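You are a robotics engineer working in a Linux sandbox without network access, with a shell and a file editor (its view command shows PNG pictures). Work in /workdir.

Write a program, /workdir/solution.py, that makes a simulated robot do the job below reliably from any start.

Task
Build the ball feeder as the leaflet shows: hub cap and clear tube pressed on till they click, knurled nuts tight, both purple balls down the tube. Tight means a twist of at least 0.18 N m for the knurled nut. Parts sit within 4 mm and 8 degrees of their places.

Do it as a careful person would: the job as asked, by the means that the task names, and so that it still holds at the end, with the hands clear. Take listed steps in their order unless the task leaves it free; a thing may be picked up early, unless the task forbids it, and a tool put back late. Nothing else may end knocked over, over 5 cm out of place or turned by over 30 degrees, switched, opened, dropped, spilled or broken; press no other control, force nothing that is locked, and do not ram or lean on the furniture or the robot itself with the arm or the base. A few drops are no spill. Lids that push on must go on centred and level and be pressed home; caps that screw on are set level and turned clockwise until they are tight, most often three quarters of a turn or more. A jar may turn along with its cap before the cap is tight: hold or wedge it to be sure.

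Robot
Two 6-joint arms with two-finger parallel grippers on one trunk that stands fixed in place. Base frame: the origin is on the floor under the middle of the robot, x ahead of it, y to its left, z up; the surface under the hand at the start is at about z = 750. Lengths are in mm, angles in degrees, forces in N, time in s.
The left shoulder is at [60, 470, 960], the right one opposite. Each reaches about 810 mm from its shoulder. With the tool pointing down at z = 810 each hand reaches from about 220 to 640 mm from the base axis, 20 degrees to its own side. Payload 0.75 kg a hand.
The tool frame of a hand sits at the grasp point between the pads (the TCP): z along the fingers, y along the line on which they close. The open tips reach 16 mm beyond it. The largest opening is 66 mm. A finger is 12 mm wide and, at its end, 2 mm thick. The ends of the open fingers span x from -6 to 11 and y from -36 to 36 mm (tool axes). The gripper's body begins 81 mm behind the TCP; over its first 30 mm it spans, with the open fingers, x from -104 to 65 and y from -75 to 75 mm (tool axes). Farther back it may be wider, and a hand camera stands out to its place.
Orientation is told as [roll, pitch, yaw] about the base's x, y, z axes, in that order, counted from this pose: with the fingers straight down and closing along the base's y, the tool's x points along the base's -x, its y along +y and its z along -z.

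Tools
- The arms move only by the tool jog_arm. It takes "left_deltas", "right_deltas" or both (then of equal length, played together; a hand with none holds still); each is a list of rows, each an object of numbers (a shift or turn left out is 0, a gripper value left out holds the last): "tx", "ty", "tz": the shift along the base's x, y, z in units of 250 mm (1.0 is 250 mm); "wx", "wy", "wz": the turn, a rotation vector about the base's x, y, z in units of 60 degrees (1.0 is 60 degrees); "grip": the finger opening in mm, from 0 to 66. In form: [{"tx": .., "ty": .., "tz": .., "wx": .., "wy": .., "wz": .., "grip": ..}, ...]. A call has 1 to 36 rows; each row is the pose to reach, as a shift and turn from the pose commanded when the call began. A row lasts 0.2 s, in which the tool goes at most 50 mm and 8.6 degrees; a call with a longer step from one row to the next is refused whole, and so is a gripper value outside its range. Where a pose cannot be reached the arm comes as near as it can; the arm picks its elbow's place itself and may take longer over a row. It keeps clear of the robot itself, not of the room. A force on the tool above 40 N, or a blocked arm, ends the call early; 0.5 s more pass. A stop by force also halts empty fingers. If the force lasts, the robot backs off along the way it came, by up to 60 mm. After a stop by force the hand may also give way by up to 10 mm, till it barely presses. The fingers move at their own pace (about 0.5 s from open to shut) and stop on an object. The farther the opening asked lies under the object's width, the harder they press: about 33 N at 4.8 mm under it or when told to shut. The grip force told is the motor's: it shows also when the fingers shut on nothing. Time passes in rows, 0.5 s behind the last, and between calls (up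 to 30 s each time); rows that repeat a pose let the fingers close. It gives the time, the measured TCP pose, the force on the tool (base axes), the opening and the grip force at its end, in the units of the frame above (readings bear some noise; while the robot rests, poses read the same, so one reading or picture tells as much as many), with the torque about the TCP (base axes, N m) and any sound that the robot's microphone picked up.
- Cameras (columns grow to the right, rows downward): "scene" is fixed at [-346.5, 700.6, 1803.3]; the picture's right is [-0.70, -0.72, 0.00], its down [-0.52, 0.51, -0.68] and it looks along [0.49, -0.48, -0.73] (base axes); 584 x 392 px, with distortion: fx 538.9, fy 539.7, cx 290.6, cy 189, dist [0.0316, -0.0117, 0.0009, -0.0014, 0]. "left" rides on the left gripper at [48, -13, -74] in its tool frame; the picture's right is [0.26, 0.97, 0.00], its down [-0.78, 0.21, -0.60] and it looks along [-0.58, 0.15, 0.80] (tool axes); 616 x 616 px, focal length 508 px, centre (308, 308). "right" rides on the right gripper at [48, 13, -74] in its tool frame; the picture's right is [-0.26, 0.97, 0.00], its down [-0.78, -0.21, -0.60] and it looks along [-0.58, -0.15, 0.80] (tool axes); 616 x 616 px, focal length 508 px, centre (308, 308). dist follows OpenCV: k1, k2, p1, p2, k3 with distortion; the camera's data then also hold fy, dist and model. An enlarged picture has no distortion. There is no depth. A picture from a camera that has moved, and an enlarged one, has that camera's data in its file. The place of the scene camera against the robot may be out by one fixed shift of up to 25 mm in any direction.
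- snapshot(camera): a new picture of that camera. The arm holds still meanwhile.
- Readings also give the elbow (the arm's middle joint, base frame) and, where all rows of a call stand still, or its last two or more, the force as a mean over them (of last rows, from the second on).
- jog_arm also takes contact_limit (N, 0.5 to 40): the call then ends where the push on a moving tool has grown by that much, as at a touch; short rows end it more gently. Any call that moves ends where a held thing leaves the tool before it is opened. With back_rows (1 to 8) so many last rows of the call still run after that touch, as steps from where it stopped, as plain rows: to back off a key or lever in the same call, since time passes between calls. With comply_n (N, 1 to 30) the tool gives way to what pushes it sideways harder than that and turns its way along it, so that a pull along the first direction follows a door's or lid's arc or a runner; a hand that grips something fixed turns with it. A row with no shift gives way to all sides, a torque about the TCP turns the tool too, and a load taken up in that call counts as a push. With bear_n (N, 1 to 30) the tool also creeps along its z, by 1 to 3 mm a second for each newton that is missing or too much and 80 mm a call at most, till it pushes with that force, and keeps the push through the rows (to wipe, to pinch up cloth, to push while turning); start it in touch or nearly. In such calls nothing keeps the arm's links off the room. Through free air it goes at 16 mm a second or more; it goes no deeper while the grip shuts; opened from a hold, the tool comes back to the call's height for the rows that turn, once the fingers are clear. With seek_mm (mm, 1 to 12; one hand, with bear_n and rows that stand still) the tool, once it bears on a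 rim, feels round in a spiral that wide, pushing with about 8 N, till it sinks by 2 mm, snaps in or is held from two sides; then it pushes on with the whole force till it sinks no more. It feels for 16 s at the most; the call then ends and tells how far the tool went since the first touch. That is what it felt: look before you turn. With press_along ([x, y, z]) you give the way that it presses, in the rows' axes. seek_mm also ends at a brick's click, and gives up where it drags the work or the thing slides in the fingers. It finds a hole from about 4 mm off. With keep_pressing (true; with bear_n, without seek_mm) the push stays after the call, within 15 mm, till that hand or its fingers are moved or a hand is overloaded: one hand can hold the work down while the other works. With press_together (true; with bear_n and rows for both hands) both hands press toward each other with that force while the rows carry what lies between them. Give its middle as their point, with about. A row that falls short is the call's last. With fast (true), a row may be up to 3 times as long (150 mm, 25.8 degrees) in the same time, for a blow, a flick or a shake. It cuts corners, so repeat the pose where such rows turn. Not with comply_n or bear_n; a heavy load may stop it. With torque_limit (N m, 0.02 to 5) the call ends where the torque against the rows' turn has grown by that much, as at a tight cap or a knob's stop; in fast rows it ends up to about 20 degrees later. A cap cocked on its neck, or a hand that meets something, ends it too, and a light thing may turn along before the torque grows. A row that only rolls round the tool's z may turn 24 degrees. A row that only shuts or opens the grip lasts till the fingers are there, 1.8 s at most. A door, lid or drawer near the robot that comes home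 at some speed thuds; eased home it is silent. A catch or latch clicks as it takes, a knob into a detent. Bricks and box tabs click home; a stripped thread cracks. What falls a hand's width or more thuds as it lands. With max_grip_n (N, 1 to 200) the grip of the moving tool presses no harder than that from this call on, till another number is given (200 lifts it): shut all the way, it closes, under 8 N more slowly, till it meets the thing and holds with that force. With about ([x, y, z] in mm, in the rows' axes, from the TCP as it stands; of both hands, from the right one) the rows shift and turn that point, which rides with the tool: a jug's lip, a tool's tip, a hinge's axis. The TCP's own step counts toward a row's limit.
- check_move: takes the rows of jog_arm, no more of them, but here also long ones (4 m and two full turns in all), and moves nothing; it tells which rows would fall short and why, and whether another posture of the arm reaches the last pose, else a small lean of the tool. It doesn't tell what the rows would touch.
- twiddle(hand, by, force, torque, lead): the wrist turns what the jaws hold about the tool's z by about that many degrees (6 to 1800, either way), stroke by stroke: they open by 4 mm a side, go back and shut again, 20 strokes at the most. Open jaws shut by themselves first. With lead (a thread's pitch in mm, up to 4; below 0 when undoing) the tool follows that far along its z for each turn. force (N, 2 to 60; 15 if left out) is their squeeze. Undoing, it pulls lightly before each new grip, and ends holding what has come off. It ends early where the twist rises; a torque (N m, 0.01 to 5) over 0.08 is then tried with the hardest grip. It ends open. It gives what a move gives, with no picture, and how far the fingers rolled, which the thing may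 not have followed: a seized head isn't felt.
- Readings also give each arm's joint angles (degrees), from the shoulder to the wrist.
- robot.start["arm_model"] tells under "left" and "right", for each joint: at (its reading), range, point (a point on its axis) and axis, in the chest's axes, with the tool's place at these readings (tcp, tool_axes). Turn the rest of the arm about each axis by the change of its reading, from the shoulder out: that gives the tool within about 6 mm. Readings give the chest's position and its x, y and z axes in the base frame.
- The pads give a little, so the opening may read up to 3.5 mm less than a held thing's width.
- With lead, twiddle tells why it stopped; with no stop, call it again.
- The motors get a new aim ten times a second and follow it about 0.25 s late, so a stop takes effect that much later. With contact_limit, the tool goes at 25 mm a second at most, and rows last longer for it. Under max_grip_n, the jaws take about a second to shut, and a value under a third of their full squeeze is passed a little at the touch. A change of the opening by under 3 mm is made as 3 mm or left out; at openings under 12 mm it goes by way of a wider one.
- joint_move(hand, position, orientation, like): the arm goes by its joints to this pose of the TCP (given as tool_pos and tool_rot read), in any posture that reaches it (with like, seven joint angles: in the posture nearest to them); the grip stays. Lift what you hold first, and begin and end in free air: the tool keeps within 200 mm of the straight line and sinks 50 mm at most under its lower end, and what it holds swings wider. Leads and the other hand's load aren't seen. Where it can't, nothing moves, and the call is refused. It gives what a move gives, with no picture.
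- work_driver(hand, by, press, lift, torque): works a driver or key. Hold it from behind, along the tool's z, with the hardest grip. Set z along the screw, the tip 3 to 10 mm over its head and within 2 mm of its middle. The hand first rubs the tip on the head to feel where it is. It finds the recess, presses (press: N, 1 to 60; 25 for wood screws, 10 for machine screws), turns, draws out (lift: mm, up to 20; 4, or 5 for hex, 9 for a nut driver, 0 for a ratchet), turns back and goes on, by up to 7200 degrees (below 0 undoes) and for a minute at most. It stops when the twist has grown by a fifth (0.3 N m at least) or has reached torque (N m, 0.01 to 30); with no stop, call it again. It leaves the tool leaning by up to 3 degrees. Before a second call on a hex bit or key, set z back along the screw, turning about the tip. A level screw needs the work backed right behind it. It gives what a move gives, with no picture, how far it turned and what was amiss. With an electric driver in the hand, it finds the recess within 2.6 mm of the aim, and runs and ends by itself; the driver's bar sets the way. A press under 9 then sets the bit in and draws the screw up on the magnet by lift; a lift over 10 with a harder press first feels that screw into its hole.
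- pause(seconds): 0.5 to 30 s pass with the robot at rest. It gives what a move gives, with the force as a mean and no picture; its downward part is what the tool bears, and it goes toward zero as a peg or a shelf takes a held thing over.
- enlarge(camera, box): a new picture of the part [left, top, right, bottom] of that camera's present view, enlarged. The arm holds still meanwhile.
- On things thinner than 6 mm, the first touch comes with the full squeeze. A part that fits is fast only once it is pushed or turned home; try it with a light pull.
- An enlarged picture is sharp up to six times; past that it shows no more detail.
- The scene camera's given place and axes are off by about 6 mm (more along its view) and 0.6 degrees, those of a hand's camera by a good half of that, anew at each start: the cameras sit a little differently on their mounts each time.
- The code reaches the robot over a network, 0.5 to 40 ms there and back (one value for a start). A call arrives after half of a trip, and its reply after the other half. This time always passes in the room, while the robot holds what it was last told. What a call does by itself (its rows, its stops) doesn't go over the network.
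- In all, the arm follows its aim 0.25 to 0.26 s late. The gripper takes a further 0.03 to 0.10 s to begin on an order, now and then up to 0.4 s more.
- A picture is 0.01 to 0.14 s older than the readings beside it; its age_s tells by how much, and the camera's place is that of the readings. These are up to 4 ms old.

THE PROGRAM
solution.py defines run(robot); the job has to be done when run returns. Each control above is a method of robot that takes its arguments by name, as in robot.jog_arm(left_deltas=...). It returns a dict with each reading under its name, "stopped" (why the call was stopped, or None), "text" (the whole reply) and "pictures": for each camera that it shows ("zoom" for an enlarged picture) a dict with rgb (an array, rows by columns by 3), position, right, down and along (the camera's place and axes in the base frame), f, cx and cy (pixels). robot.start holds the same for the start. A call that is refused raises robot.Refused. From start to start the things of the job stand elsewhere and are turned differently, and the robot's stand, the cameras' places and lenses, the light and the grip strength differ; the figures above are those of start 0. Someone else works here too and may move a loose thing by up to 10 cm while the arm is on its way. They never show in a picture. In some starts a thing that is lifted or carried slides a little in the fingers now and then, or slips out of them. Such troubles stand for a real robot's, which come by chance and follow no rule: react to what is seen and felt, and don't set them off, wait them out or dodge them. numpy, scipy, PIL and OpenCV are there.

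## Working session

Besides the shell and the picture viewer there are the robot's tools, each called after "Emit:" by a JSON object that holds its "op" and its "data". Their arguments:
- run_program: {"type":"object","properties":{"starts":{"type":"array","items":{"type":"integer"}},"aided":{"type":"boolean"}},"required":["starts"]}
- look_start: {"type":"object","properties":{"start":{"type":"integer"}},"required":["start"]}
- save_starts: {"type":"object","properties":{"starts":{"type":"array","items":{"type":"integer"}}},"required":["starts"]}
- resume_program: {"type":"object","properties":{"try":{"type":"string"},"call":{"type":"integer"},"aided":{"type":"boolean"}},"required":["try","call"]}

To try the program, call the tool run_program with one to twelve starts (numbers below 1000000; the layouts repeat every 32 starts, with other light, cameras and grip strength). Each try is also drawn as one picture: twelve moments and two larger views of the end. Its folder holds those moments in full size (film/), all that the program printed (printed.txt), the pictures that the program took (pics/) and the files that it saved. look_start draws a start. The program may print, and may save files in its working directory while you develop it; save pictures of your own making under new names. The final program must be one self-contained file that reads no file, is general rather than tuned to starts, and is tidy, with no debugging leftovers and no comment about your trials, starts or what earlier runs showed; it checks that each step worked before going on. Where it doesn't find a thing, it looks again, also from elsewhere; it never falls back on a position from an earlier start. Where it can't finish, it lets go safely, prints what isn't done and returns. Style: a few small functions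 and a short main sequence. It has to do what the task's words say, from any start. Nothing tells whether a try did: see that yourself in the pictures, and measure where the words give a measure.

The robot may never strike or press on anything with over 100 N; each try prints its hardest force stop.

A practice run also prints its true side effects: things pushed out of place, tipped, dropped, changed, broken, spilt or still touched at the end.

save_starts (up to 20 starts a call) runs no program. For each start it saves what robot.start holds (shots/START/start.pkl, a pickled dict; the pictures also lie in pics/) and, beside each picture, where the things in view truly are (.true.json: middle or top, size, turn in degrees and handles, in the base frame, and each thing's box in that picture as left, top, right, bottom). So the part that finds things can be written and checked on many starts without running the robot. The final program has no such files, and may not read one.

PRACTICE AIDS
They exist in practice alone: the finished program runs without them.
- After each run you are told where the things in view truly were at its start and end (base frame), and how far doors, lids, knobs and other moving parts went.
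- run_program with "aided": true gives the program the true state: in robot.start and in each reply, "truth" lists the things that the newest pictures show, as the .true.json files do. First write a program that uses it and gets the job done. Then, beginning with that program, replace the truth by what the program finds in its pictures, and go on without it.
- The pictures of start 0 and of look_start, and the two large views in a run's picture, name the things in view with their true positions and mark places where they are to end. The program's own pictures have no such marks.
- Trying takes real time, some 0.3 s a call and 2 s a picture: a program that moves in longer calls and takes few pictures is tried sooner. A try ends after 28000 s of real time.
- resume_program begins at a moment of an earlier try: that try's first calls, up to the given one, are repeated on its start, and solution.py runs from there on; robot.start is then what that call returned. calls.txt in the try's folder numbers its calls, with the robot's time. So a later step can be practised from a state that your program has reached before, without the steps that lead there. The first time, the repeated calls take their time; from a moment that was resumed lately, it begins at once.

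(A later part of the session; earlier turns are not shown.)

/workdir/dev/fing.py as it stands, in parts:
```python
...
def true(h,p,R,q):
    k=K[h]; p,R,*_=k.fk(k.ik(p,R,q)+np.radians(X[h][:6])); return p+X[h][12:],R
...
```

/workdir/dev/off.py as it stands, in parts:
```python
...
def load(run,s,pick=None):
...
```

```bash
cd /workdir && cat src/d_arm.py src/e_bench.py dev/hook.py dev/build.py dev/off.py
```

```text
# ---------------------------------------------------------------- the arms

UPPER_ARM, UPPER_BEND, FOREARM, HAND_LENGTH = 305.85, 11.228, 300, 200
JOINT_LOW = np.array([-150, -60, 33, -110, 14, -168])
JOINT_HIGH = np.array([150, 67, 165, 110, 120, 168])
JOINT_SLACK = np.array([.12, .6, .35, .1, .2, .1])
ROW_KEYS = ("tx", "ty", "tz", "wx", "wy", "wz")
ROW_UNITS = np.array([250, 250, 250, 60, 60, 60])
OPEN = 66
# How far joint zeros, the camera's mount and the shoulder's place may be off.
CALIBRATION_DOUBT = np.r_[[3] * 6, [.15] * 3, [.2] * 3, 999, 999, 10, .3, .3, .3]


def forward(angles):
    """Tool poses in the shoulder's frame."""
    q = np.radians(angles)
    upper, fore = q[..., 1] + np.radians(UPPER_BEND), q[..., 1] + q[..., 2]
    out = UPPER_ARM * np.sin(upper) + FOREARM * np.sin(fore)
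    wrist = [out * np.cos(q[..., 0]), out * np.sin(q[..., 0]),
             UPPER_ARM * np.cos(upper) + FOREARM * np.cos(fore)]
    T = np.zeros(q.shape[:-1] + (4, 4)) + np.eye(4)
    T[..., :3, :3] = (Rotation.from_euler("ZY", np.stack([q[..., 0], fore], -1))
                      * Rotation.from_euler("ZYZ", q[..., 3:])).as_matrix()
    T[..., :3, 3] = np.stack(wrist, -1) + HAND_LENGTH * T[..., :3, 2]
    return T


def backward(T):
    """Joint angles for tool poses in the shoulder's frame; out of reach, the arm is straight."""
    x, y, z = np.moveaxis(T[..., :3, 3] - HAND_LENGTH * T[..., :3, 2], -1, 0)
    span = (x * x + y * y + z * z - UPPER_ARM ** 2 - FOREARM ** 2) / (2 * UPPER_ARM * FOREARM)
    elbow, swing = np.arccos(np.clip(span, -1, 1)), np.arctan2(y, x)
    upper = np.arctan2(np.hypot(x, y), z) - np.arctan2(FOREARM * np.sin(elbow),
                                                       UPPER_ARM + FOREARM * np.cos(elbow))
    c, s, cf, sf = np.cos(swing), np.sin(swing), np.cos(upper + elbow), np.sin(upper + elbow)
    axes = np.array([[c * cf, s * cf, -sf], [-s, c, 0 * c], [c * sf, s * sf, cf]])
    Q = np.moveaxis(axes, (0, 1), (-2, -1)) @ T[..., :3, :3]
    angles = [swing, upper, elbow, np.arctan2(Q[..., 1, 2], Q[..., 0, 2]),
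              np.arccos(np.clip(Q[..., 2, 2], -1, 1)), np.arctan2(Q[..., 2, 1], -Q[..., 2, 0])]
    return np.degrees(np.stack(angles, -1)) + (0, -UPPER_BEND, UPPER_BEND, 0, 0, 0)


def strain(angles):
    """A cost that grows toward the joints' limits and is infinite beyond them."""
    room = np.minimum(angles - JOINT_LOW, JOINT_HIGH - angles)
    cost = (np.maximum(0, 1 - room / (20, 6, 14, 70, 20, 30)) ** 2).sum(-1)
    return np.where((room > 0).all(-1), cost, np.inf)


def between(corners, step=.5):
    """A dense path of joint angles through the corners."""
    legs = [np.linspace(a, b, int(np.abs(b - a).max() / step) + 2) for a, b in zip(corners, corners[1:])]
    return np.vstack(legs)


class Arm:
    """One arm: its readings, its calibration against the bench, and its moves."""

    def __init__(self, robot, side):
        self.robot, self.side, self.sign = robot, side, 1 if side == "left" else -1
        self.shoulder = np.array([60, 470 * self.sign, 960])
        self.slack, self.held, self.fixes, self.mat_tone = np.zeros(6), None, [], None
        self.read(robot.start)
        given = View(robot.start["pictures"][side]).given
        self.mount = inv(pose(self.shoulder) @ forward(self.angles)) @ given
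        self.expected = np.r_[np.zeros(12), self.shoulder - (470, -40, 757), 0, 0, 0]
        self.calibration = self.expected.copy()

    def read(self, reply):
        T = pose(np.array(reply[self.side + "_tool_pos"]) - self.shoulder)
        T[:3, :3] = Rotation.from_euler("xyz", reply[self.side + "_tool_rot"], degrees=True).as_matrix()
        self.angles, self.reply = backward(T @ FINGERS_DOWN), reply
        self.gap = reply[self.side + "_finger_gap"]
        return reply

    def tool(self, angles=None, calibration=None):
        """Where the tool truly is at these joint readings."""
        x = self.calibration if calibration is None else calibration
        return pose(x[12:15], x[15:]) @ forward((self.angles if angles is None else angles) + x[:6])

    def camera(self, angles, calibration=None):
        x = self.calibration if calibration is None else calibration
        return self.tool(angles, x) @ pose(x[6:9], x[9:12]) @ self.mount

    def joints(self, T):
        x = self.calibration
        return backward(inv(pose(x[12:15], x[15:])) @ T) - x[:6]

    def add_fix(self, angles, T, information):
        """Takes in a measured pose of the camera and fits the calibration to all such fixes."""
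        spread = inv(information + np.eye(6) * 1e-3) + np.diag(np.repeat([.15, .03], 3) ** 2)
        self.fixes.append((angles, T, np.linalg.cholesky(inv(spread)).T))
        readings, poses, weights = map(np.array, zip(*self.fixes))
        near = np.exp(-(norm(readings - angles, axis=1) / 25) ** 2)
        weights = weights * (.3 + .7 * near)[:, None, None]

        def misfit(x):
            errors = weights @ offset(self.camera(readings, x), poses)[..., None]
            return np.r_[errors.ravel(), (x - self.expected) / CALIBRATION_DOUBT]

        self.calibration = least_squares(misfit, self.calibration, loss="soft_l1", f_scale=1.5).x

    def learn_mount(self, views):
        """Finds the open fingers in the views, which tells where the tool is for the camera."""
        tips = Shape([finger(side, np.add(FINGER_TIP, (0, self.gap / 2, 0))) for side in (-1, 1)])
        keep = tips.edges[:, 2] > -15
        tips.edges, tips.is_hole = tips.edges[keep], tips.is_hole[keep]
        for view in views:
            view.T, view.fingers = self.mount, []
        shifts = patch(9, .75, np.arange(-18, 18.1, 1.5)) @ self.mount[:3, :3].T
        scores = sum(view.contrast(tips, np.eye(4), "grey", shifts, band=1)[0] for view in views)
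        T, met = fit(views, tips, pose(shifts[scores.argmax()]), [2, 2, 2, .3, .3, .3],
                     (1.2, .8, .6, .4, .4))
        if met > .7:
            self.expected[6:12] = offset(inv(T), np.eye(4))
            self.calibration[6:12] = self.expected[6:12]
        return met > .7

    def picture(self, box=None):
        """A new view, posed as the calibration has it."""
        if box is None:
            picture = self.robot.snapshot(camera=self.side)["pictures"][self.side]
        else:
            picture = self.robot.enlarge(camera=self.side, box=box)["pictures"]["zoom"]
        view = View(picture, self.mat_tone)
        self.mat_tone = view.mat_tone
        view.angles = backward(pose(-self.shoulder) @ view.given @ inv(self.mount))
        self.place(view)
        return view

    def place(self, view):
        view.T = self.camera(view.angles)
        tool = inv(view.T) @ self.tool(view.angles)
        view.fingers = [(FINGERS[k], tool @ pose((0, k * self.gap / 2, 0))) for k in (-1, 1)]

    def send(self, steps, grip=None, **options):
        """One call of the arm: steps are shifts and turns from the pose commanded last."""
        rows = [dict(zip(ROW_KEYS, (step / ROW_UNITS).tolist())) for step in steps]
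        if grip is not None:
            rows[0]["grip"] = float(np.clip(grip, 0, OPEN))
        return self.read(self.robot.jog_arm(**{self.side + "_deltas": rows}, **options))

    def follow(self, path, pace=40., **options):
        """Runs along a dense path of joint angles, leading each joint by its friction's slack."""
        aims = [self.angles + self.slack]
        for before, after in zip(np.vstack([self.angles, path[:-1]]), path):
            self.slack = np.clip(self.slack + 4 * (after - before), -JOINT_SLACK, JOINT_SLACK)
            aims.append(after + self.slack)
        aims = np.array(aims)
        steps = offset(forward(aims[1:]), forward(aims[:-1]))
        spent = np.r_[0, np.cumsum(np.maximum(norm(steps[:, :3], axis=1) / pace,
                                              norm(steps[:, 3:], axis=1) / 8) + 1e-9)]
        speeds = np.ones(int(spent[-1] + 1.9))
        speeds[[0, -1]] = .55
        marks = np.r_[0, np.cumsum(speeds), speeds.sum()] * spent[-1] / speeds.sum()
        poses = forward(np.array([np.interp(marks, spent, joint) for joint in aims.T]).T)
        for first in range(0, len(poses) - 1, 36):
            if self.send(offset(poses[first + 1:first + 37], poses[first]), **options)["stopped"]:
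                return False
        return True

    def straight(self, *goals, **options):
        """Moves the tool along straight lines through the poses."""
        path, start = [], self.tool()
        for goal in goals:
            step = offset(goal, start)
            n = int(norm(step) / 2) + 2
            path += [moved(start, step * k / n) for k in range(1, n + 1)]
            start = goal
        return self.follow(self.joints(np.array(path)), **options)

    def grip(self, opening, rows=2, **options):
        return self.send(np.zeros((rows, 6)), opening, **options)


# ---------------------------------------------------------------- the bench

SIGHT_LINE = unit(np.array([-.38, 0, .95]))
# For the left arm (mirrored for the right): the point looked at, its distance, yaw and tilt.
BASE_VIEWS = [((-20, 0, 20), 290, -70, -10), ((-30, 20, 20), 290, 5, 10)]
MAT_VIEWS = [((-120, 40, 0), 330, -50, -15), ((-20, 170, 0), 330, -10, 0),
             ((-130, 190, 0), 330, -40, -20), ((-110, 320, 0), 330, 30, -10),
             ((0, 330, 0), 330, -20, -10)]


class Bench:
    """What is known of the work place, and looking and moving about in it."""

    def __init__(self, robot):
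        self.robot, self.arms = robot, [Arm(robot, "left"), Arm(robot, "right")]
        self.base, self.parts = np.eye(4), []

    def things(self, but=()):
        """The shape and pose of all that stands on the bench."""
        return [(BASE, self.base), (FITTINGS, np.eye(4))] + [
            (p.kind.shape, p.T) for p in self.parts if p.T is not None and p not in but]

    def clearance(self, points, but=(), reach=30.):
        """How near the points come to the bench or to anything on it."""
        on_mat = ((points[:, :2] > MAT[0] - 2) & (points[:, :2] < MAT[1] + 2)).all(1)
        reach = min(reach, (points[:, 2] - np.where(on_mat, 0, TABLE_LEVEL)).min())
        low, high = points.min(0), points.max(0)
        for shape, T in self.things(but):
            middle = carry(T, shape.middle)
            if norm(middle - np.clip(middle, low, high)) < shape.radius + reach:
                reach = shape.distance(carry(inv(T), points), reach)
        return reach

    def load(self, arm):
        """Points on the hand and on what it holds, in the tool frame."""
        points = [PALM_SKIN, hand_skin(arm.gap)[::4]]
        if arm.held:
            points.append(carry(arm.held.hold, arm.held.kind.skin))
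        return np.vstack(points)

    def travel(self, arm, goal, grip=None):
        """Goes to the joint angles in an arc that is high enough, with the other arm out of the way."""
        for other in self.arms:
            if other is not arm:
                self.park(other)
        self.arc(arm, goal, grip)

    def arc(self, arm, goal, grip=None):
        load, ends, options = self.load(arm), np.array([arm.angles, goal]), []
        heights = arm.tool(ends)[:, 2, 3]
        levers = np.radians(norm(forward(ends)[:, :2, 3], axis=1))
        for level in (0, 90, 130, 170, 210, 250, 300):
            tops = ends - np.outer(np.maximum(level - heights, 0) / levers, np.eye(6)[1])
            gaps = [self.clearance(carry(T, load), [arm.held]) for T in arm.tool(between(tops, 3))]
            options.append((min(gaps), -level, tops))
            if min(gaps) > 25:
                break
        tops = max(options, key=lambda option: option[:2])[2]
        if not arm.follow(between([ends[0], *tops, ends[1]]), grip=grip):
            raise Trouble("the %s arm met something" % arm.side)

    def park(self, arm):
        goal = np.array([-12 * arm.sign, 5, 85, 0, 90, 0])
        if np.abs(arm.angles - goal).max() > 5:
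            self.arc(arm, goal)

    def aim(self, arm, point, distance, yaw, tilt, lowest=0):
        """Joint angles from which the camera sees the point well, turned about as wished."""
        wishes = [(abs(a) / 30 + abs(b - tilt) / 10, hand_pose(yaw + a, b))
                  for a in range(-180, 180, 15) for b in np.r_[tilt, -40:51:10]]
        costs, poses = map(np.array, zip(*wishes))
        poses[:, :3, 3] = point - poses[:, :3, :3] @ (arm.mount[:3, 3] * (1, 0, 1) + distance * SIGHT_LINE)
        angles, load = arm.joints(poses), self.load(arm)
        costs = costs + strain(angles) + np.where(poses[:, 2, 3] < lowest, np.inf, 0)
        for i in np.argsort(costs)[:np.isfinite(costs).sum()]:
            if self.clearance(carry(poses[i], load), [arm.held]) > 22:
                return angles[i]
        return None

    def look(self, arm, box=None):
        """Takes a picture and lets its grid lines refine the arm's calibration."""
        view = arm.picture(box)
        fix = fix_camera(view, view.grid_lines(), view.T, (2, .5))
        if fix:
            arm.add_fix(view.angles, *fix)
            arm.place(view)
        return view

    def anchor(self, arm, view, reach):
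        """Fixes a camera that is far off: the grid gives all but whole steps, the base gives those."""
        lines = view.grid_lines()
        fix = len(lines[0]) > 400 and fix_camera(view, lines, rough_camera(view, lines), (10, 2))
        if not fix:
            return False
        steps, scores = np.arange(-reach, reach + 1, GRID), []
        shifts = [pose((x, y, 0)) for x in steps for y in steps]
        for shift in shifts:
            view.T = shift @ fix[0]
            total, count = view.contrast(SLAB, np.eye(4), "wood", np.zeros((1, 3)), band=4)
            scores.append(total[0] / (count + 150))
        best = np.argsort(scores)[::-1]
        if scores[best[0]] < .35 or scores[best[0]] < 1.15 * scores[best[1]]:
            return False
        arm.add_fix(view.angles, shifts[best[0]] @ fix[0], fix[1])
        return True

    def calibrate(self, arm):
        """Finds the base from high up, then views it from several sides."""
        views = []
        for x, y, yaw in ((300, 130, -20), (340, 40, -30), (270, 200, -15), (380, 120, -40), (300, 0, 0)):
            T = pose((x, y * arm.sign, 1060) - arm.shoulder) @ hand_pose(yaw * arm.sign)
            self.travel(arm, backward(T), OPEN)
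            views.append(arm.picture())
            if self.anchor(arm, views[-1], 220):
                break
        else:
            raise Trouble("the feeder's base was not found")
        for point, distance, yaw, tilt in BASE_VIEWS:
            point = np.multiply(point, (1, arm.sign, 1))
            self.travel(arm, self.aim(arm, point, distance, yaw * arm.sign, tilt, 150))
            views.append(arm.picture())
            self.anchor(arm, views[-1], 40)
        for view in views:
            view.T, view.fingers = np.eye(4), []
        arm.learn_mount(views)
        return views

    def sweep(self, arm, turn=0):
        """Views of this arm's half of the mat."""
        views = []
        for point, distance, yaw, tilt in MAT_VIEWS:
            point = np.multiply(point, (1, arm.sign, 1))
            goal = self.aim(arm, point, distance, (yaw + turn) * arm.sign, tilt, 150)
            if goal is not None:
                self.travel(arm, goal, OPEN)
                views.append(self.look(arm))
        return views



# ================= development hook (not part of the final program)
import pickle as _pk, time as _tm, traceback as _tb, os as _os
np.set_printoptions(precision=2, suppress=True, linewidth=220)
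_LOG = open('log.txt', 'w'); _REC = dict(views=[], calls=[], notes=[]); _N = [0, 0.]
def say(*a): print('%4d %6.1f' % tuple(_N), *a, file=_LOG, flush=True)
class _Spy:
    def __init__(s, r): s._r = r; s.start = r.start; s.Refused = r.Refused
    def __getattr__(s, name):
        def call(**kw):
            _N[0] += 1
            r = getattr(s._r, name)(**kw); _N[1] = r.get('time_s', _N[1])
            _REC['calls'].append((_N[0], name, kw, {k: v for k, v in r.items() if k != 'pictures'}))
            extra = [l for l in r['text'].split('\n') if not l.startswith(('left', 'right', 'chest', 'time_s', 'taken'))]
            if extra or r['stopped']: say('   ', name, {k: v for k, v in kw.items() if 'deltas' not in k}, '|', ' | '.join(extra))
            return r
        return call
_place = Arm.place
def _place2(arm, view):
    _place(arm, view)
    if not hasattr(view, 'rec'): view.rec = dict(n=_N[0], side=arm.side, f=view.f, centre=view.centre, given=view.given, angles=view.angles, gap=arm.gap); _REC['views'].append(view.rec)
    view.rec.update(T=view.T, fingers=[T for s, T in view.fingers], tone=view.mat_tone, tool=arm.tool(view.angles))
Arm.place = _place2
_run = run
def run(robot):
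    t0 = _tm.process_time()
    try: _run(_Spy(robot))
    except Exception: say(_tb.format_exc()); print(_tb.format_exc()[-500:])
    finally:
        say('cpu', _tm.process_time() - t0); _pk.dump(_REC, open('rec.pkl', 'wb'))
import sys,glob
# usage: build.py final | build.py [extra files...]
src=''.join(open(f).read() for f in sorted(glob.glob('/workdir/src/*.py')))
if sys.argv[1:]!=['final']:
    src+=''.join(open(f).read() for f in sys.argv[1:] if not f.startswith('+'))+open('/workdir/dev/hook.py').read()+''.join(open(f[1:]).read() for f in sys.argv[1:] if f.startswith('+'))
compile(src,'solution.py','exec'); open('/workdir/solution.py','w').write(src); print(len(src.split('\n')),'lines')
# offline helpers: load src and recorded views
import glob,pickle,sys,json,time,os,re
sys.path.insert(0,'/workdir/dev')
exec(''.join(open(f).read() for f in sorted(glob.glob('/workdir/src/*.py'))))
from PIL import Image,ImageDraw
np.set_printoptions(precision=2,suppress=True,linewidth=220)
def say(*a): print(*a)
def rundir(run,s): return '/workdir/runs/%03d_start%d'%(run,s)
def load(run,s,pick=None):
    d=rundir(run,s); rec=pickle.load(open(d+'/rec.pkl','rb'))
    fs=[f for f in sorted(glob.glob(d+'/pics/*.png'),key=lambda f:int(os.path.basename(f).split('_')[0])) if not os.path.basename(f).startswith('000_')]
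    out=[]
    for k,(r,f) in enumerate(zip(rec['views'],fs)):
        if pick and not pick(k,r): continue
        g=r['given']; v=View(dict(rgb=np.array(Image.open(f).convert('RGB')),f=r['f'],cx=r['centre'][0]+.5,cy=r['centre'][1]+.5,position=g[:3,3],right=g[:3,0],down=g[:3,1],along=g[:3,2]),r['tone'])
        v.T=r['T']; v.fingers=[(FINGERS[k],T) for k,T in zip((-1,1),r['fingers'])]; v.rec=r; v.file=f; v.angles=r['angles']; out.append(v)
    if run==10:
        g,X=pickle.load(open('/workdir/tmp/bund.pkl','rb')); S=(0,1,2,4,6,7,9,10,11,12,14,15)
        for v in out:
            side=v.rec['side']; x=X[S.index(s)*2+(side=='right')]; tool=pose(x[12:15],x[15:])@forward(v.angles+x[:6]); v.T=tool@pose(x[6:9],x[9:12])@rec[side][2]; v.tool=tool
            v.fingers=[(FINGERS[k],inv(v.T)@tool@pose((0,k*v.rec['gap']/2,0))) for k in(-1,1)]
    return rec,out
def draw(v,items,scale=1,crop=None):
    im=Image.fromarray(v.rgb).resize(tuple(int(x*scale) for x in v.size),Image.BICUBIC); d=ImageDraw.Draw(im)
    for it in items:
        sh,T=it[:2]; col=it[2] if len(it)>2 else (255,0,255)
        uv=v.outline(sh,T)[1]
        for x,y in (uv+.5)*scale: d.point((x,y),fill=col); d.point((x+1,y),fill=col)
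    if crop is not None:
        c=(v.project(np.array(crop[0],float))+.5)*scale; h=crop[1]*scale; im=im.crop((c[0]-h,c[1]-h,c[0]+h,c[1]+h))
    return im
def sheet(ims,cols,size,out='/workdir/tmp/a.png',labels=None):
    S=Image.new('RGB',(cols*size,-(-len(ims)//cols)*size))
    for i,a in enumerate(ims):
        a=a.resize((size,size),Image.LANCZOS)
        if labels: ImageDraw.Draw(a).text((3,3),str(labels[i]),fill=(255,255,0))
        S.paste(a,(i%cols*size,i//cols*size))
    S.save(out)
```

View /workdir/start0/pics/000_scene.png

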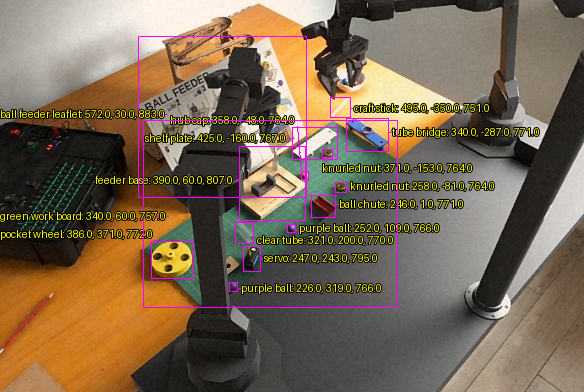

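```bash
cd /workdir && python3 dev/lay.py; cat dev/x1.py; cat dev/t5.py; cat dev/lay.py; ls shots/0; python3 -c "
import json;d=json.load(open('/workdir/shots/0/pics/000_scene.true.json'));print(json.dumps(d)[:2500])"
```

```text
0 base 390,60,-90 z757| sv(-143,183,115) ch(-144,-59,82) sh(35,-220,-90) wh(-4,311) cap(-32,-108) br(-50,-347,-9,t3,z749) n(-132,-141) n(-19,-213) tu(-69,140,77) b(-138,49) b(-164,259)
1 base 440,-90,-90 z757| sv(-110,31,-156) ch(-44,232,-2) sh(35,-220,-90) wh(-1,355,t7,z748) cap(-116,77) br(-38,-220,-90) n(-170,-64) n(-132,-115) tu(-166,-197,67) b(-118,290,z765) b(-1,223)
2 base 440,60,-90 z757| sv(-16,163,153) ch(-119,156,81) sh(35,-220,-90) wh(-9,317) cap(-122,-168) br(-81,-339,-81,t3,z750) n(-120,41) n(-147,-226) tu(-32,-186,3) b(-96,-58)
3 base 490,10,-90 z757| sv(20,145,-90) ch(-154,-10,-151) sh(35,-220,-90) wh(0,298) cap(-31,194) br(-52,-261,81) n(-168,-144) n(-159,-250) tu(-123,83,-7) b(-35,135) b(-171,168)
4 base 440,60,-90 z757| sv(-171,104,79) ch(-24,136,168) sh(35,-220,-90) wh(10,350,t7,z748) cap(-103,-249) br(-166,-170,-85) n(-149,-47) n(-33,-298) tu(-57,-113,13) b(-140,44) b(60,121)
5 base 490,10,-90 z757| sv(-106,-9,-55) ch(-105,-163,-21) sh(35,-220,-90) wh(26,303) cap(-169,-18) br(-38,-220,-90) n(-163,-252) n(-56,-338) tu(-138,-309,-5) b(-158,169) b(10,158)
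6 base 540,-40,-90 z757| sv(-108,322,169) ch(-117,85,-20) sh(35,-220,-90) wh(-1,223) cap(-183,41,t36,z748) br(-38,-220,-90) n(-37,108) n(-174,-28) tu(-89,151,35) b(-141,154) b(11,352,z750)
7 base 390,-140,-90 z757| sv(-20,115,176) ch(-43,-170,-76) sh(35,-220,-90) wh(33,323) cap(-129,-316) br(-47,-335,104,t3,z750) n(-174,-299) n(-47,-120) tu(-123,116,-28) b(-90,-31) b(-150,303)
8 base 390,60,-90 z757| sv(20,145,-90) ch(-56,152,-13) sh(35,-220,-90) wh(2,315) cap(-161,262) br(-38,-220,-90) n(-166,-219) n(-107,-129) tu(-161,34,-3) b(32,239) b(52,181)
9 base 390,60,-90 z757| sv(35,178,-105) ch(-43,134,-163) sh(35,-220,-90) wh(-40,355,t7,z749) cap(-134,85) br(-47,-233,-101) n(-161,-133) n(-114,-158) tu(-114,194,51) b(-97,90) b(-96,27)
10 base 540,-90,-90 z757| sv(32,147,-5) ch(-71,181,-133) sh(35,-220,-90) wh(26,300) cap(-142,358,t90,z748) br(-63,-174,-48) n(-169,-272) n(-77,-332) tu(-161,-25,2) b(-155,295) b(-56,247)
11 base 390,10,-90 z757| sv(-167,275,-91) ch(-135,155,152) sh(35,-220,-90) wh(-5,316) cap(-6,125) br(-87,-201,-176) n(-113,-301) n(-22,-323) tu(-160,-325,-20) b(-122,319) b(44,123)
12 base 390,-40,-90 z757| sv(-31,388,-14,t90,z750) ch(-136,166,179) sh(35,-220,-90) wh(0,260) cap(-22,129) br(-38,-220,-90) n(-168,-111) n(-169,-29) tu(-93,68,24) b(37,351,z750) b(31,159)
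13 base 440,-90,-90 z757| sv(33,178,-63) ch(-111,0,73) sh(35,-220,-90) wh(17,291) cap(-162,116) br(-38,-220,-90) n(-104,-73) n(-101,-130) tu(-159,-125,-9) b(-157,75) b(-153,303)
14 base 390,10,-90 z757| sv(-20,120,29) ch(-142,105,-22) sh(35,-220,-90) wh(-25,279) cap(-163,354,t93,z746) br(-38,-220,-90) n(-138,-142) n(-153,-203) tu(26,-327,-9,t89,z753) b(-117,2) b(-149,218)
15 base 390,-140,-90 z757| sv(3,186,26) ch(-107,160,91) sh(35,-220,-90) wh(25,279) cap(-174,92) br(-133,-82,-87) n(-115,33) n(-14,-117) tu(-134,-279,13) b(-116,339)
def run(robot):
    bench = Bench(robot)
    for arm in bench.arms:
        views = bench.calibrate(arm); say(arm.side, 'views', len(views), 'fixes', len(arm.fixes), 'mount', arm.expected[6:9])
        views += bench.sweep(arm)
        for v in views: arm.place(v)
        say(arm.calibration)
        for a, T, W in arm.fixes: say('   res', offset(arm.camera(a), T), W @ offset(arm.camera(a), T))
        _REC[arm.side] = (arm.calibration, arm.fixes, arm.mount, arm.expected)
    arm = min(bench.arms, key=lambda a: norm(a.calibration[12:14] - (-40, 45)))
    d = np.array([-40, 45]) - arm.calibration[12:14]; yaw = np.degrees(np.arctan2(d[1], d[0]))
    T = hand_pose(yaw, 30); T[:3, 3] = (-40, 45, 18) - T[:3, :3] @ (3.3, 0, 16.1); Z = np.kron(np.eye(2), spin(-yaw)[:3, :3])
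    def rep(tag, G): say(tag, Z @ offset(arm.tool(), G), 'F', Z[:3, :3] @ arm.reply[arm.side + '_contact_force'], 'a', arm.angles)
    def see(tag):
        v = arm.picture(); f = fix_camera(v, v.grid_lines(), v.T, (4, 1))
        say(tag, 'tool seen - model', f and Z @ offset(f[0] @ inv(v.T) @ arm.tool(v.angles), arm.tool(v.angles)))
    bench.travel(arm, arm.joints(above(T, 60)), 0); rep('hover', above(T, 60)); bench.look(arm)
    arm.straight(above(T, 30)); rep('30', above(T, 30)); arm.straight(above(T, 8)); rep('8', above(T, 8))
    for k in range(3): arm.straight(above(T, 30), above(T, 8)); rep('cycle', above(T, 8))
    see('free')
    for F, n in ((4, 8), (12, 15), (25, 20)):
        arm.send(np.zeros((n, 6)), bear_n=F, press_along=[0, 0, -1], keep_pressing=True); rep('bear %d' % F, T); see('pressed')
    arm.send(np.zeros((8, 6)), bear_n=20, press_along=[0, 0, -1]); rep('bear, no keep', T)
    arm.straight(above(T, 30)); rep('up', above(T, 30)); arm.straight(above(T, 30)); rep('up', above(T, 30))
    U = pose((15, -9, 15)) @ T
    arm.straight(above(U, 15), U); rep('side', U); arm.straight(pose((20, 0, 0)) @ U); rep('push', U); arm.straight(U, above(U, 80))
    v = bench.look(arm); say('base', offset(fit([v], BASE, np.eye(4), [5, 5, .5, .2, .2, 3], (6, 4, 2, 1, .7))[0], np.eye(4)))
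exec(open('/workdir/dev/off.py').read())
import lay
NAMES={'servo':'servo','chute':'ball chute','shelf':'shelf plate','wheel':'pocket wheel','cap':'hub cap','bridge':'tube bridge','nut':'knurled nut','tube':'clear tube','ball':'purple ball'}
for s in map(int,sys.argv[1:]):
    rec,V=load(10,s,lambda k,r:k<16); TT=lay.things(s); b=[t for t in TT if t['name']=='feeder base'][0]['centre']
    others=[(BASE,np.eye(4)),(FITTINGS,np.eye(4))]; ims=[]; print('start',s)
    for kind in KINDS.values():
        t0=time.time(); F=Search(V,kind,others).finds(); n=2 if kind.name in('nut','ball') else 1; o='  %-6s %.1fs '%(kind.name,time.time()-t0)
        for q,T in F[:n]:
            if T is None: continue
            m=carry(T,kind.shape.middle); tr=[(norm(np.array(t['centre'])-(b[0],b[1],757)-m),t) for t in TT if t['name']==NAMES[kind.name]]; d,t=min(tr,key=lambda x:x[0])
            yaw=np.degrees(np.arctan2(T[1,0],T[0,0]))
            o+=' %.2f %s lean %.0f/%.0f'%(q,(m-np.array(t['centre'])+(b[0],b[1],757)).round(1),lean(T),t['tilt'])+(' dyaw %.1f'%((yaw-t['yaw']+90)%360-90) if not kind.round else '')
            others.append((kind.shape,T)); ims.append(draw(best_views(V,kind.shape,T,[],1)[0],[(kind.shape,T)],2,(m,25+kind.shape.radius*2)))
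        print(o,"|",[round(float(q),2) for q,T in F[n:n+3]])
    pickle.dump(ims,open('tmp/ims%d.pkl'%s,'wb'))
import json,sys
def things(s):
    T={}
    for c in ('scene','left','right'):
        d=json.load(open(f'/workdir/shots/{s}/pics/000_{c}.true.json'))
        for t in d['things']: T[(t['name'],tuple(t['centre']))]=t
    return list(T.values())
if __name__=='__main__':
  for s in range(16):
    T=things(s); b=[t for t in T if t['name']=='feeder base'][0]; bx,by=b['centre'][:2]
    o=f"{s} base {bx:.0f},{by:.0f},{b['yaw']:.0f} z{b['foot_top_z'][0]:.0f}|"
    for n,k in (('servo','sv'),('ball chute','ch'),('shelf plate','sh'),('pocket wheel','wh'),('hub cap','cap'),('tube bridge','br'),('knurled nut','n'),('clear tube','tu'),('purple ball','b')):
        for t in T:
            if t['name']==n:
                o+=f" {k}({t['centre'][0]-bx:.0f},{t['centre'][1]-by:.0f}"+(f",{t['yaw']:.0f}" if k in('sv','ch','sh','br','tu') else '')+(f",t{t['tilt']}" if t['tilt'] not in(0,) and (k!='tu' or t['tilt']!=90) else '')+(f",z{t['foot_top_z'][0]:.0f}" if t['foot_top_z'][0]!=757 and k!='sh' else '')+')'
    print(o)
pics
start.pkl
{"time_s": 0.0, "things": [{"name": "servo", "centre": [247.0, 243.0, 795.0], "size": [54.0, 20.0, 76.0], "yaw": 115.0, "tilt": 0, "foot_top_z": [757.0, 833.0], "box": [243, 246, 260, 271]}, {"name": "ball chute", "centre": [246.0, 1.0, 771.0], "size": [27.0, 66.0, 28.0], "yaw": 82.0, "tilt": 0, "foot_top_z": [757.0, 785.0], "box": [311, 195, 335, 217]}, {"name": "shelf plate", "centre": [425.0, -160.0, 767.0], "size": [144.0, 40.0, 5.0], "yaw": -90.0, "tilt": 0, "foot_top_z": [765.0, 770.0], "box": [292, 127, 337, 159]}, {"name": "pocket wheel", "centre": [386.0, 371.0, 772.0], "size": [91.0, 91.0, 30.0], "yaw": 42.0, "tilt": 0, "foot_top_z": [757.0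, 787.0], "box": [151, 241, 192, 278]}, {"name": "tube bridge", "centre": [340.0, -287.0, 771.0], "size": [144.0, 34.0, 35.0], "yaw": -9.0, "tilt": 3, "foot_top_z": [749.0, 793.0], "box": [346, 118, 388, 151]}, {"name": "purple ball", "centre": [252.0, 109.0, 766.0], "size": [19.0, 19.0, 19.0], "yaw": -154.0, "tilt": 0, "foot_top_z": [757.0, 776.0], "box": [287, 224, 295, 232]}, {"name": "purple ball", "centre": [226.0, 319.0, 766.0], "size": [19.0, 19.0, 19.0], "yaw": -16.0, "tilt": 0, "foot_top_z": [757.0, 776.0], "box": [229, 282, 237, 291]}, {"name": "knurled nut", "centre": [258.0, -81.0, 764.0], "size": [26.0, 26.0, 14.0], "yaw": 32.0, "tilt": 0, "foot_top_z": [757.0, 771.0], "box": [335, 182, 346, 192]}, {"name": "knurled nut", "centre": [371.0, -153.0, 764.0], "size": [26.0, 26.0, 14.0], "yaw": -88.0, "tilt": 0, "foot_top_z": [757.0, 771.0], "box": [322, 149, 332, 157]}, {"name": "hub cap", "centre": [358.0, -48.0, 764.0], "size": [18.0, 18.0, 14.0], "yaw": -9.0, "tilt": 0, "foot_top_z": [757.0, 771.0], "box": [301, 171, 308, 179]}, {"name": "clear tube", "centre": [321.0, 200.0, 770.0], "size": [26.0, 26.0, 52.0], "yaw": 77.0, "tilt": 90, "foot_top_z": [757.0, 783.0], "box": [235, 222, 253, 243]}, {"name": "feeder base", "centre": [390.0, 60.0, 807.0], "size": [160.0, 124.0, 99.0], "yaw": -90.0, "tilt": 0, "foot_top_z": [757.0, 856.0], "box": [239, 146, 305, 220]}, {"name": "green work board", "centre": [340.0, 60.0, 757.0], "size": [680.0, 250.0, 15.0], "yaw": -90.0, "tilt": 0, "foot_top_z": [750.0, 765.0], "box": [143, 120, 397, 307]}, {"name": "ball feeder leaflet", "centre": [572.0, 30.0, 883.0], "size": [420.0, 193.0, 265.0], "yaw": -90.0, "tilt": 0, "foot_top_z": [750.0, 1015.0], "box": [138, 36, 306, 197]}, {"name": "craft stick", "centre": [495.0, -350.0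, 751.0], "size": [114.0, 10.0, 2.0], "ya
```

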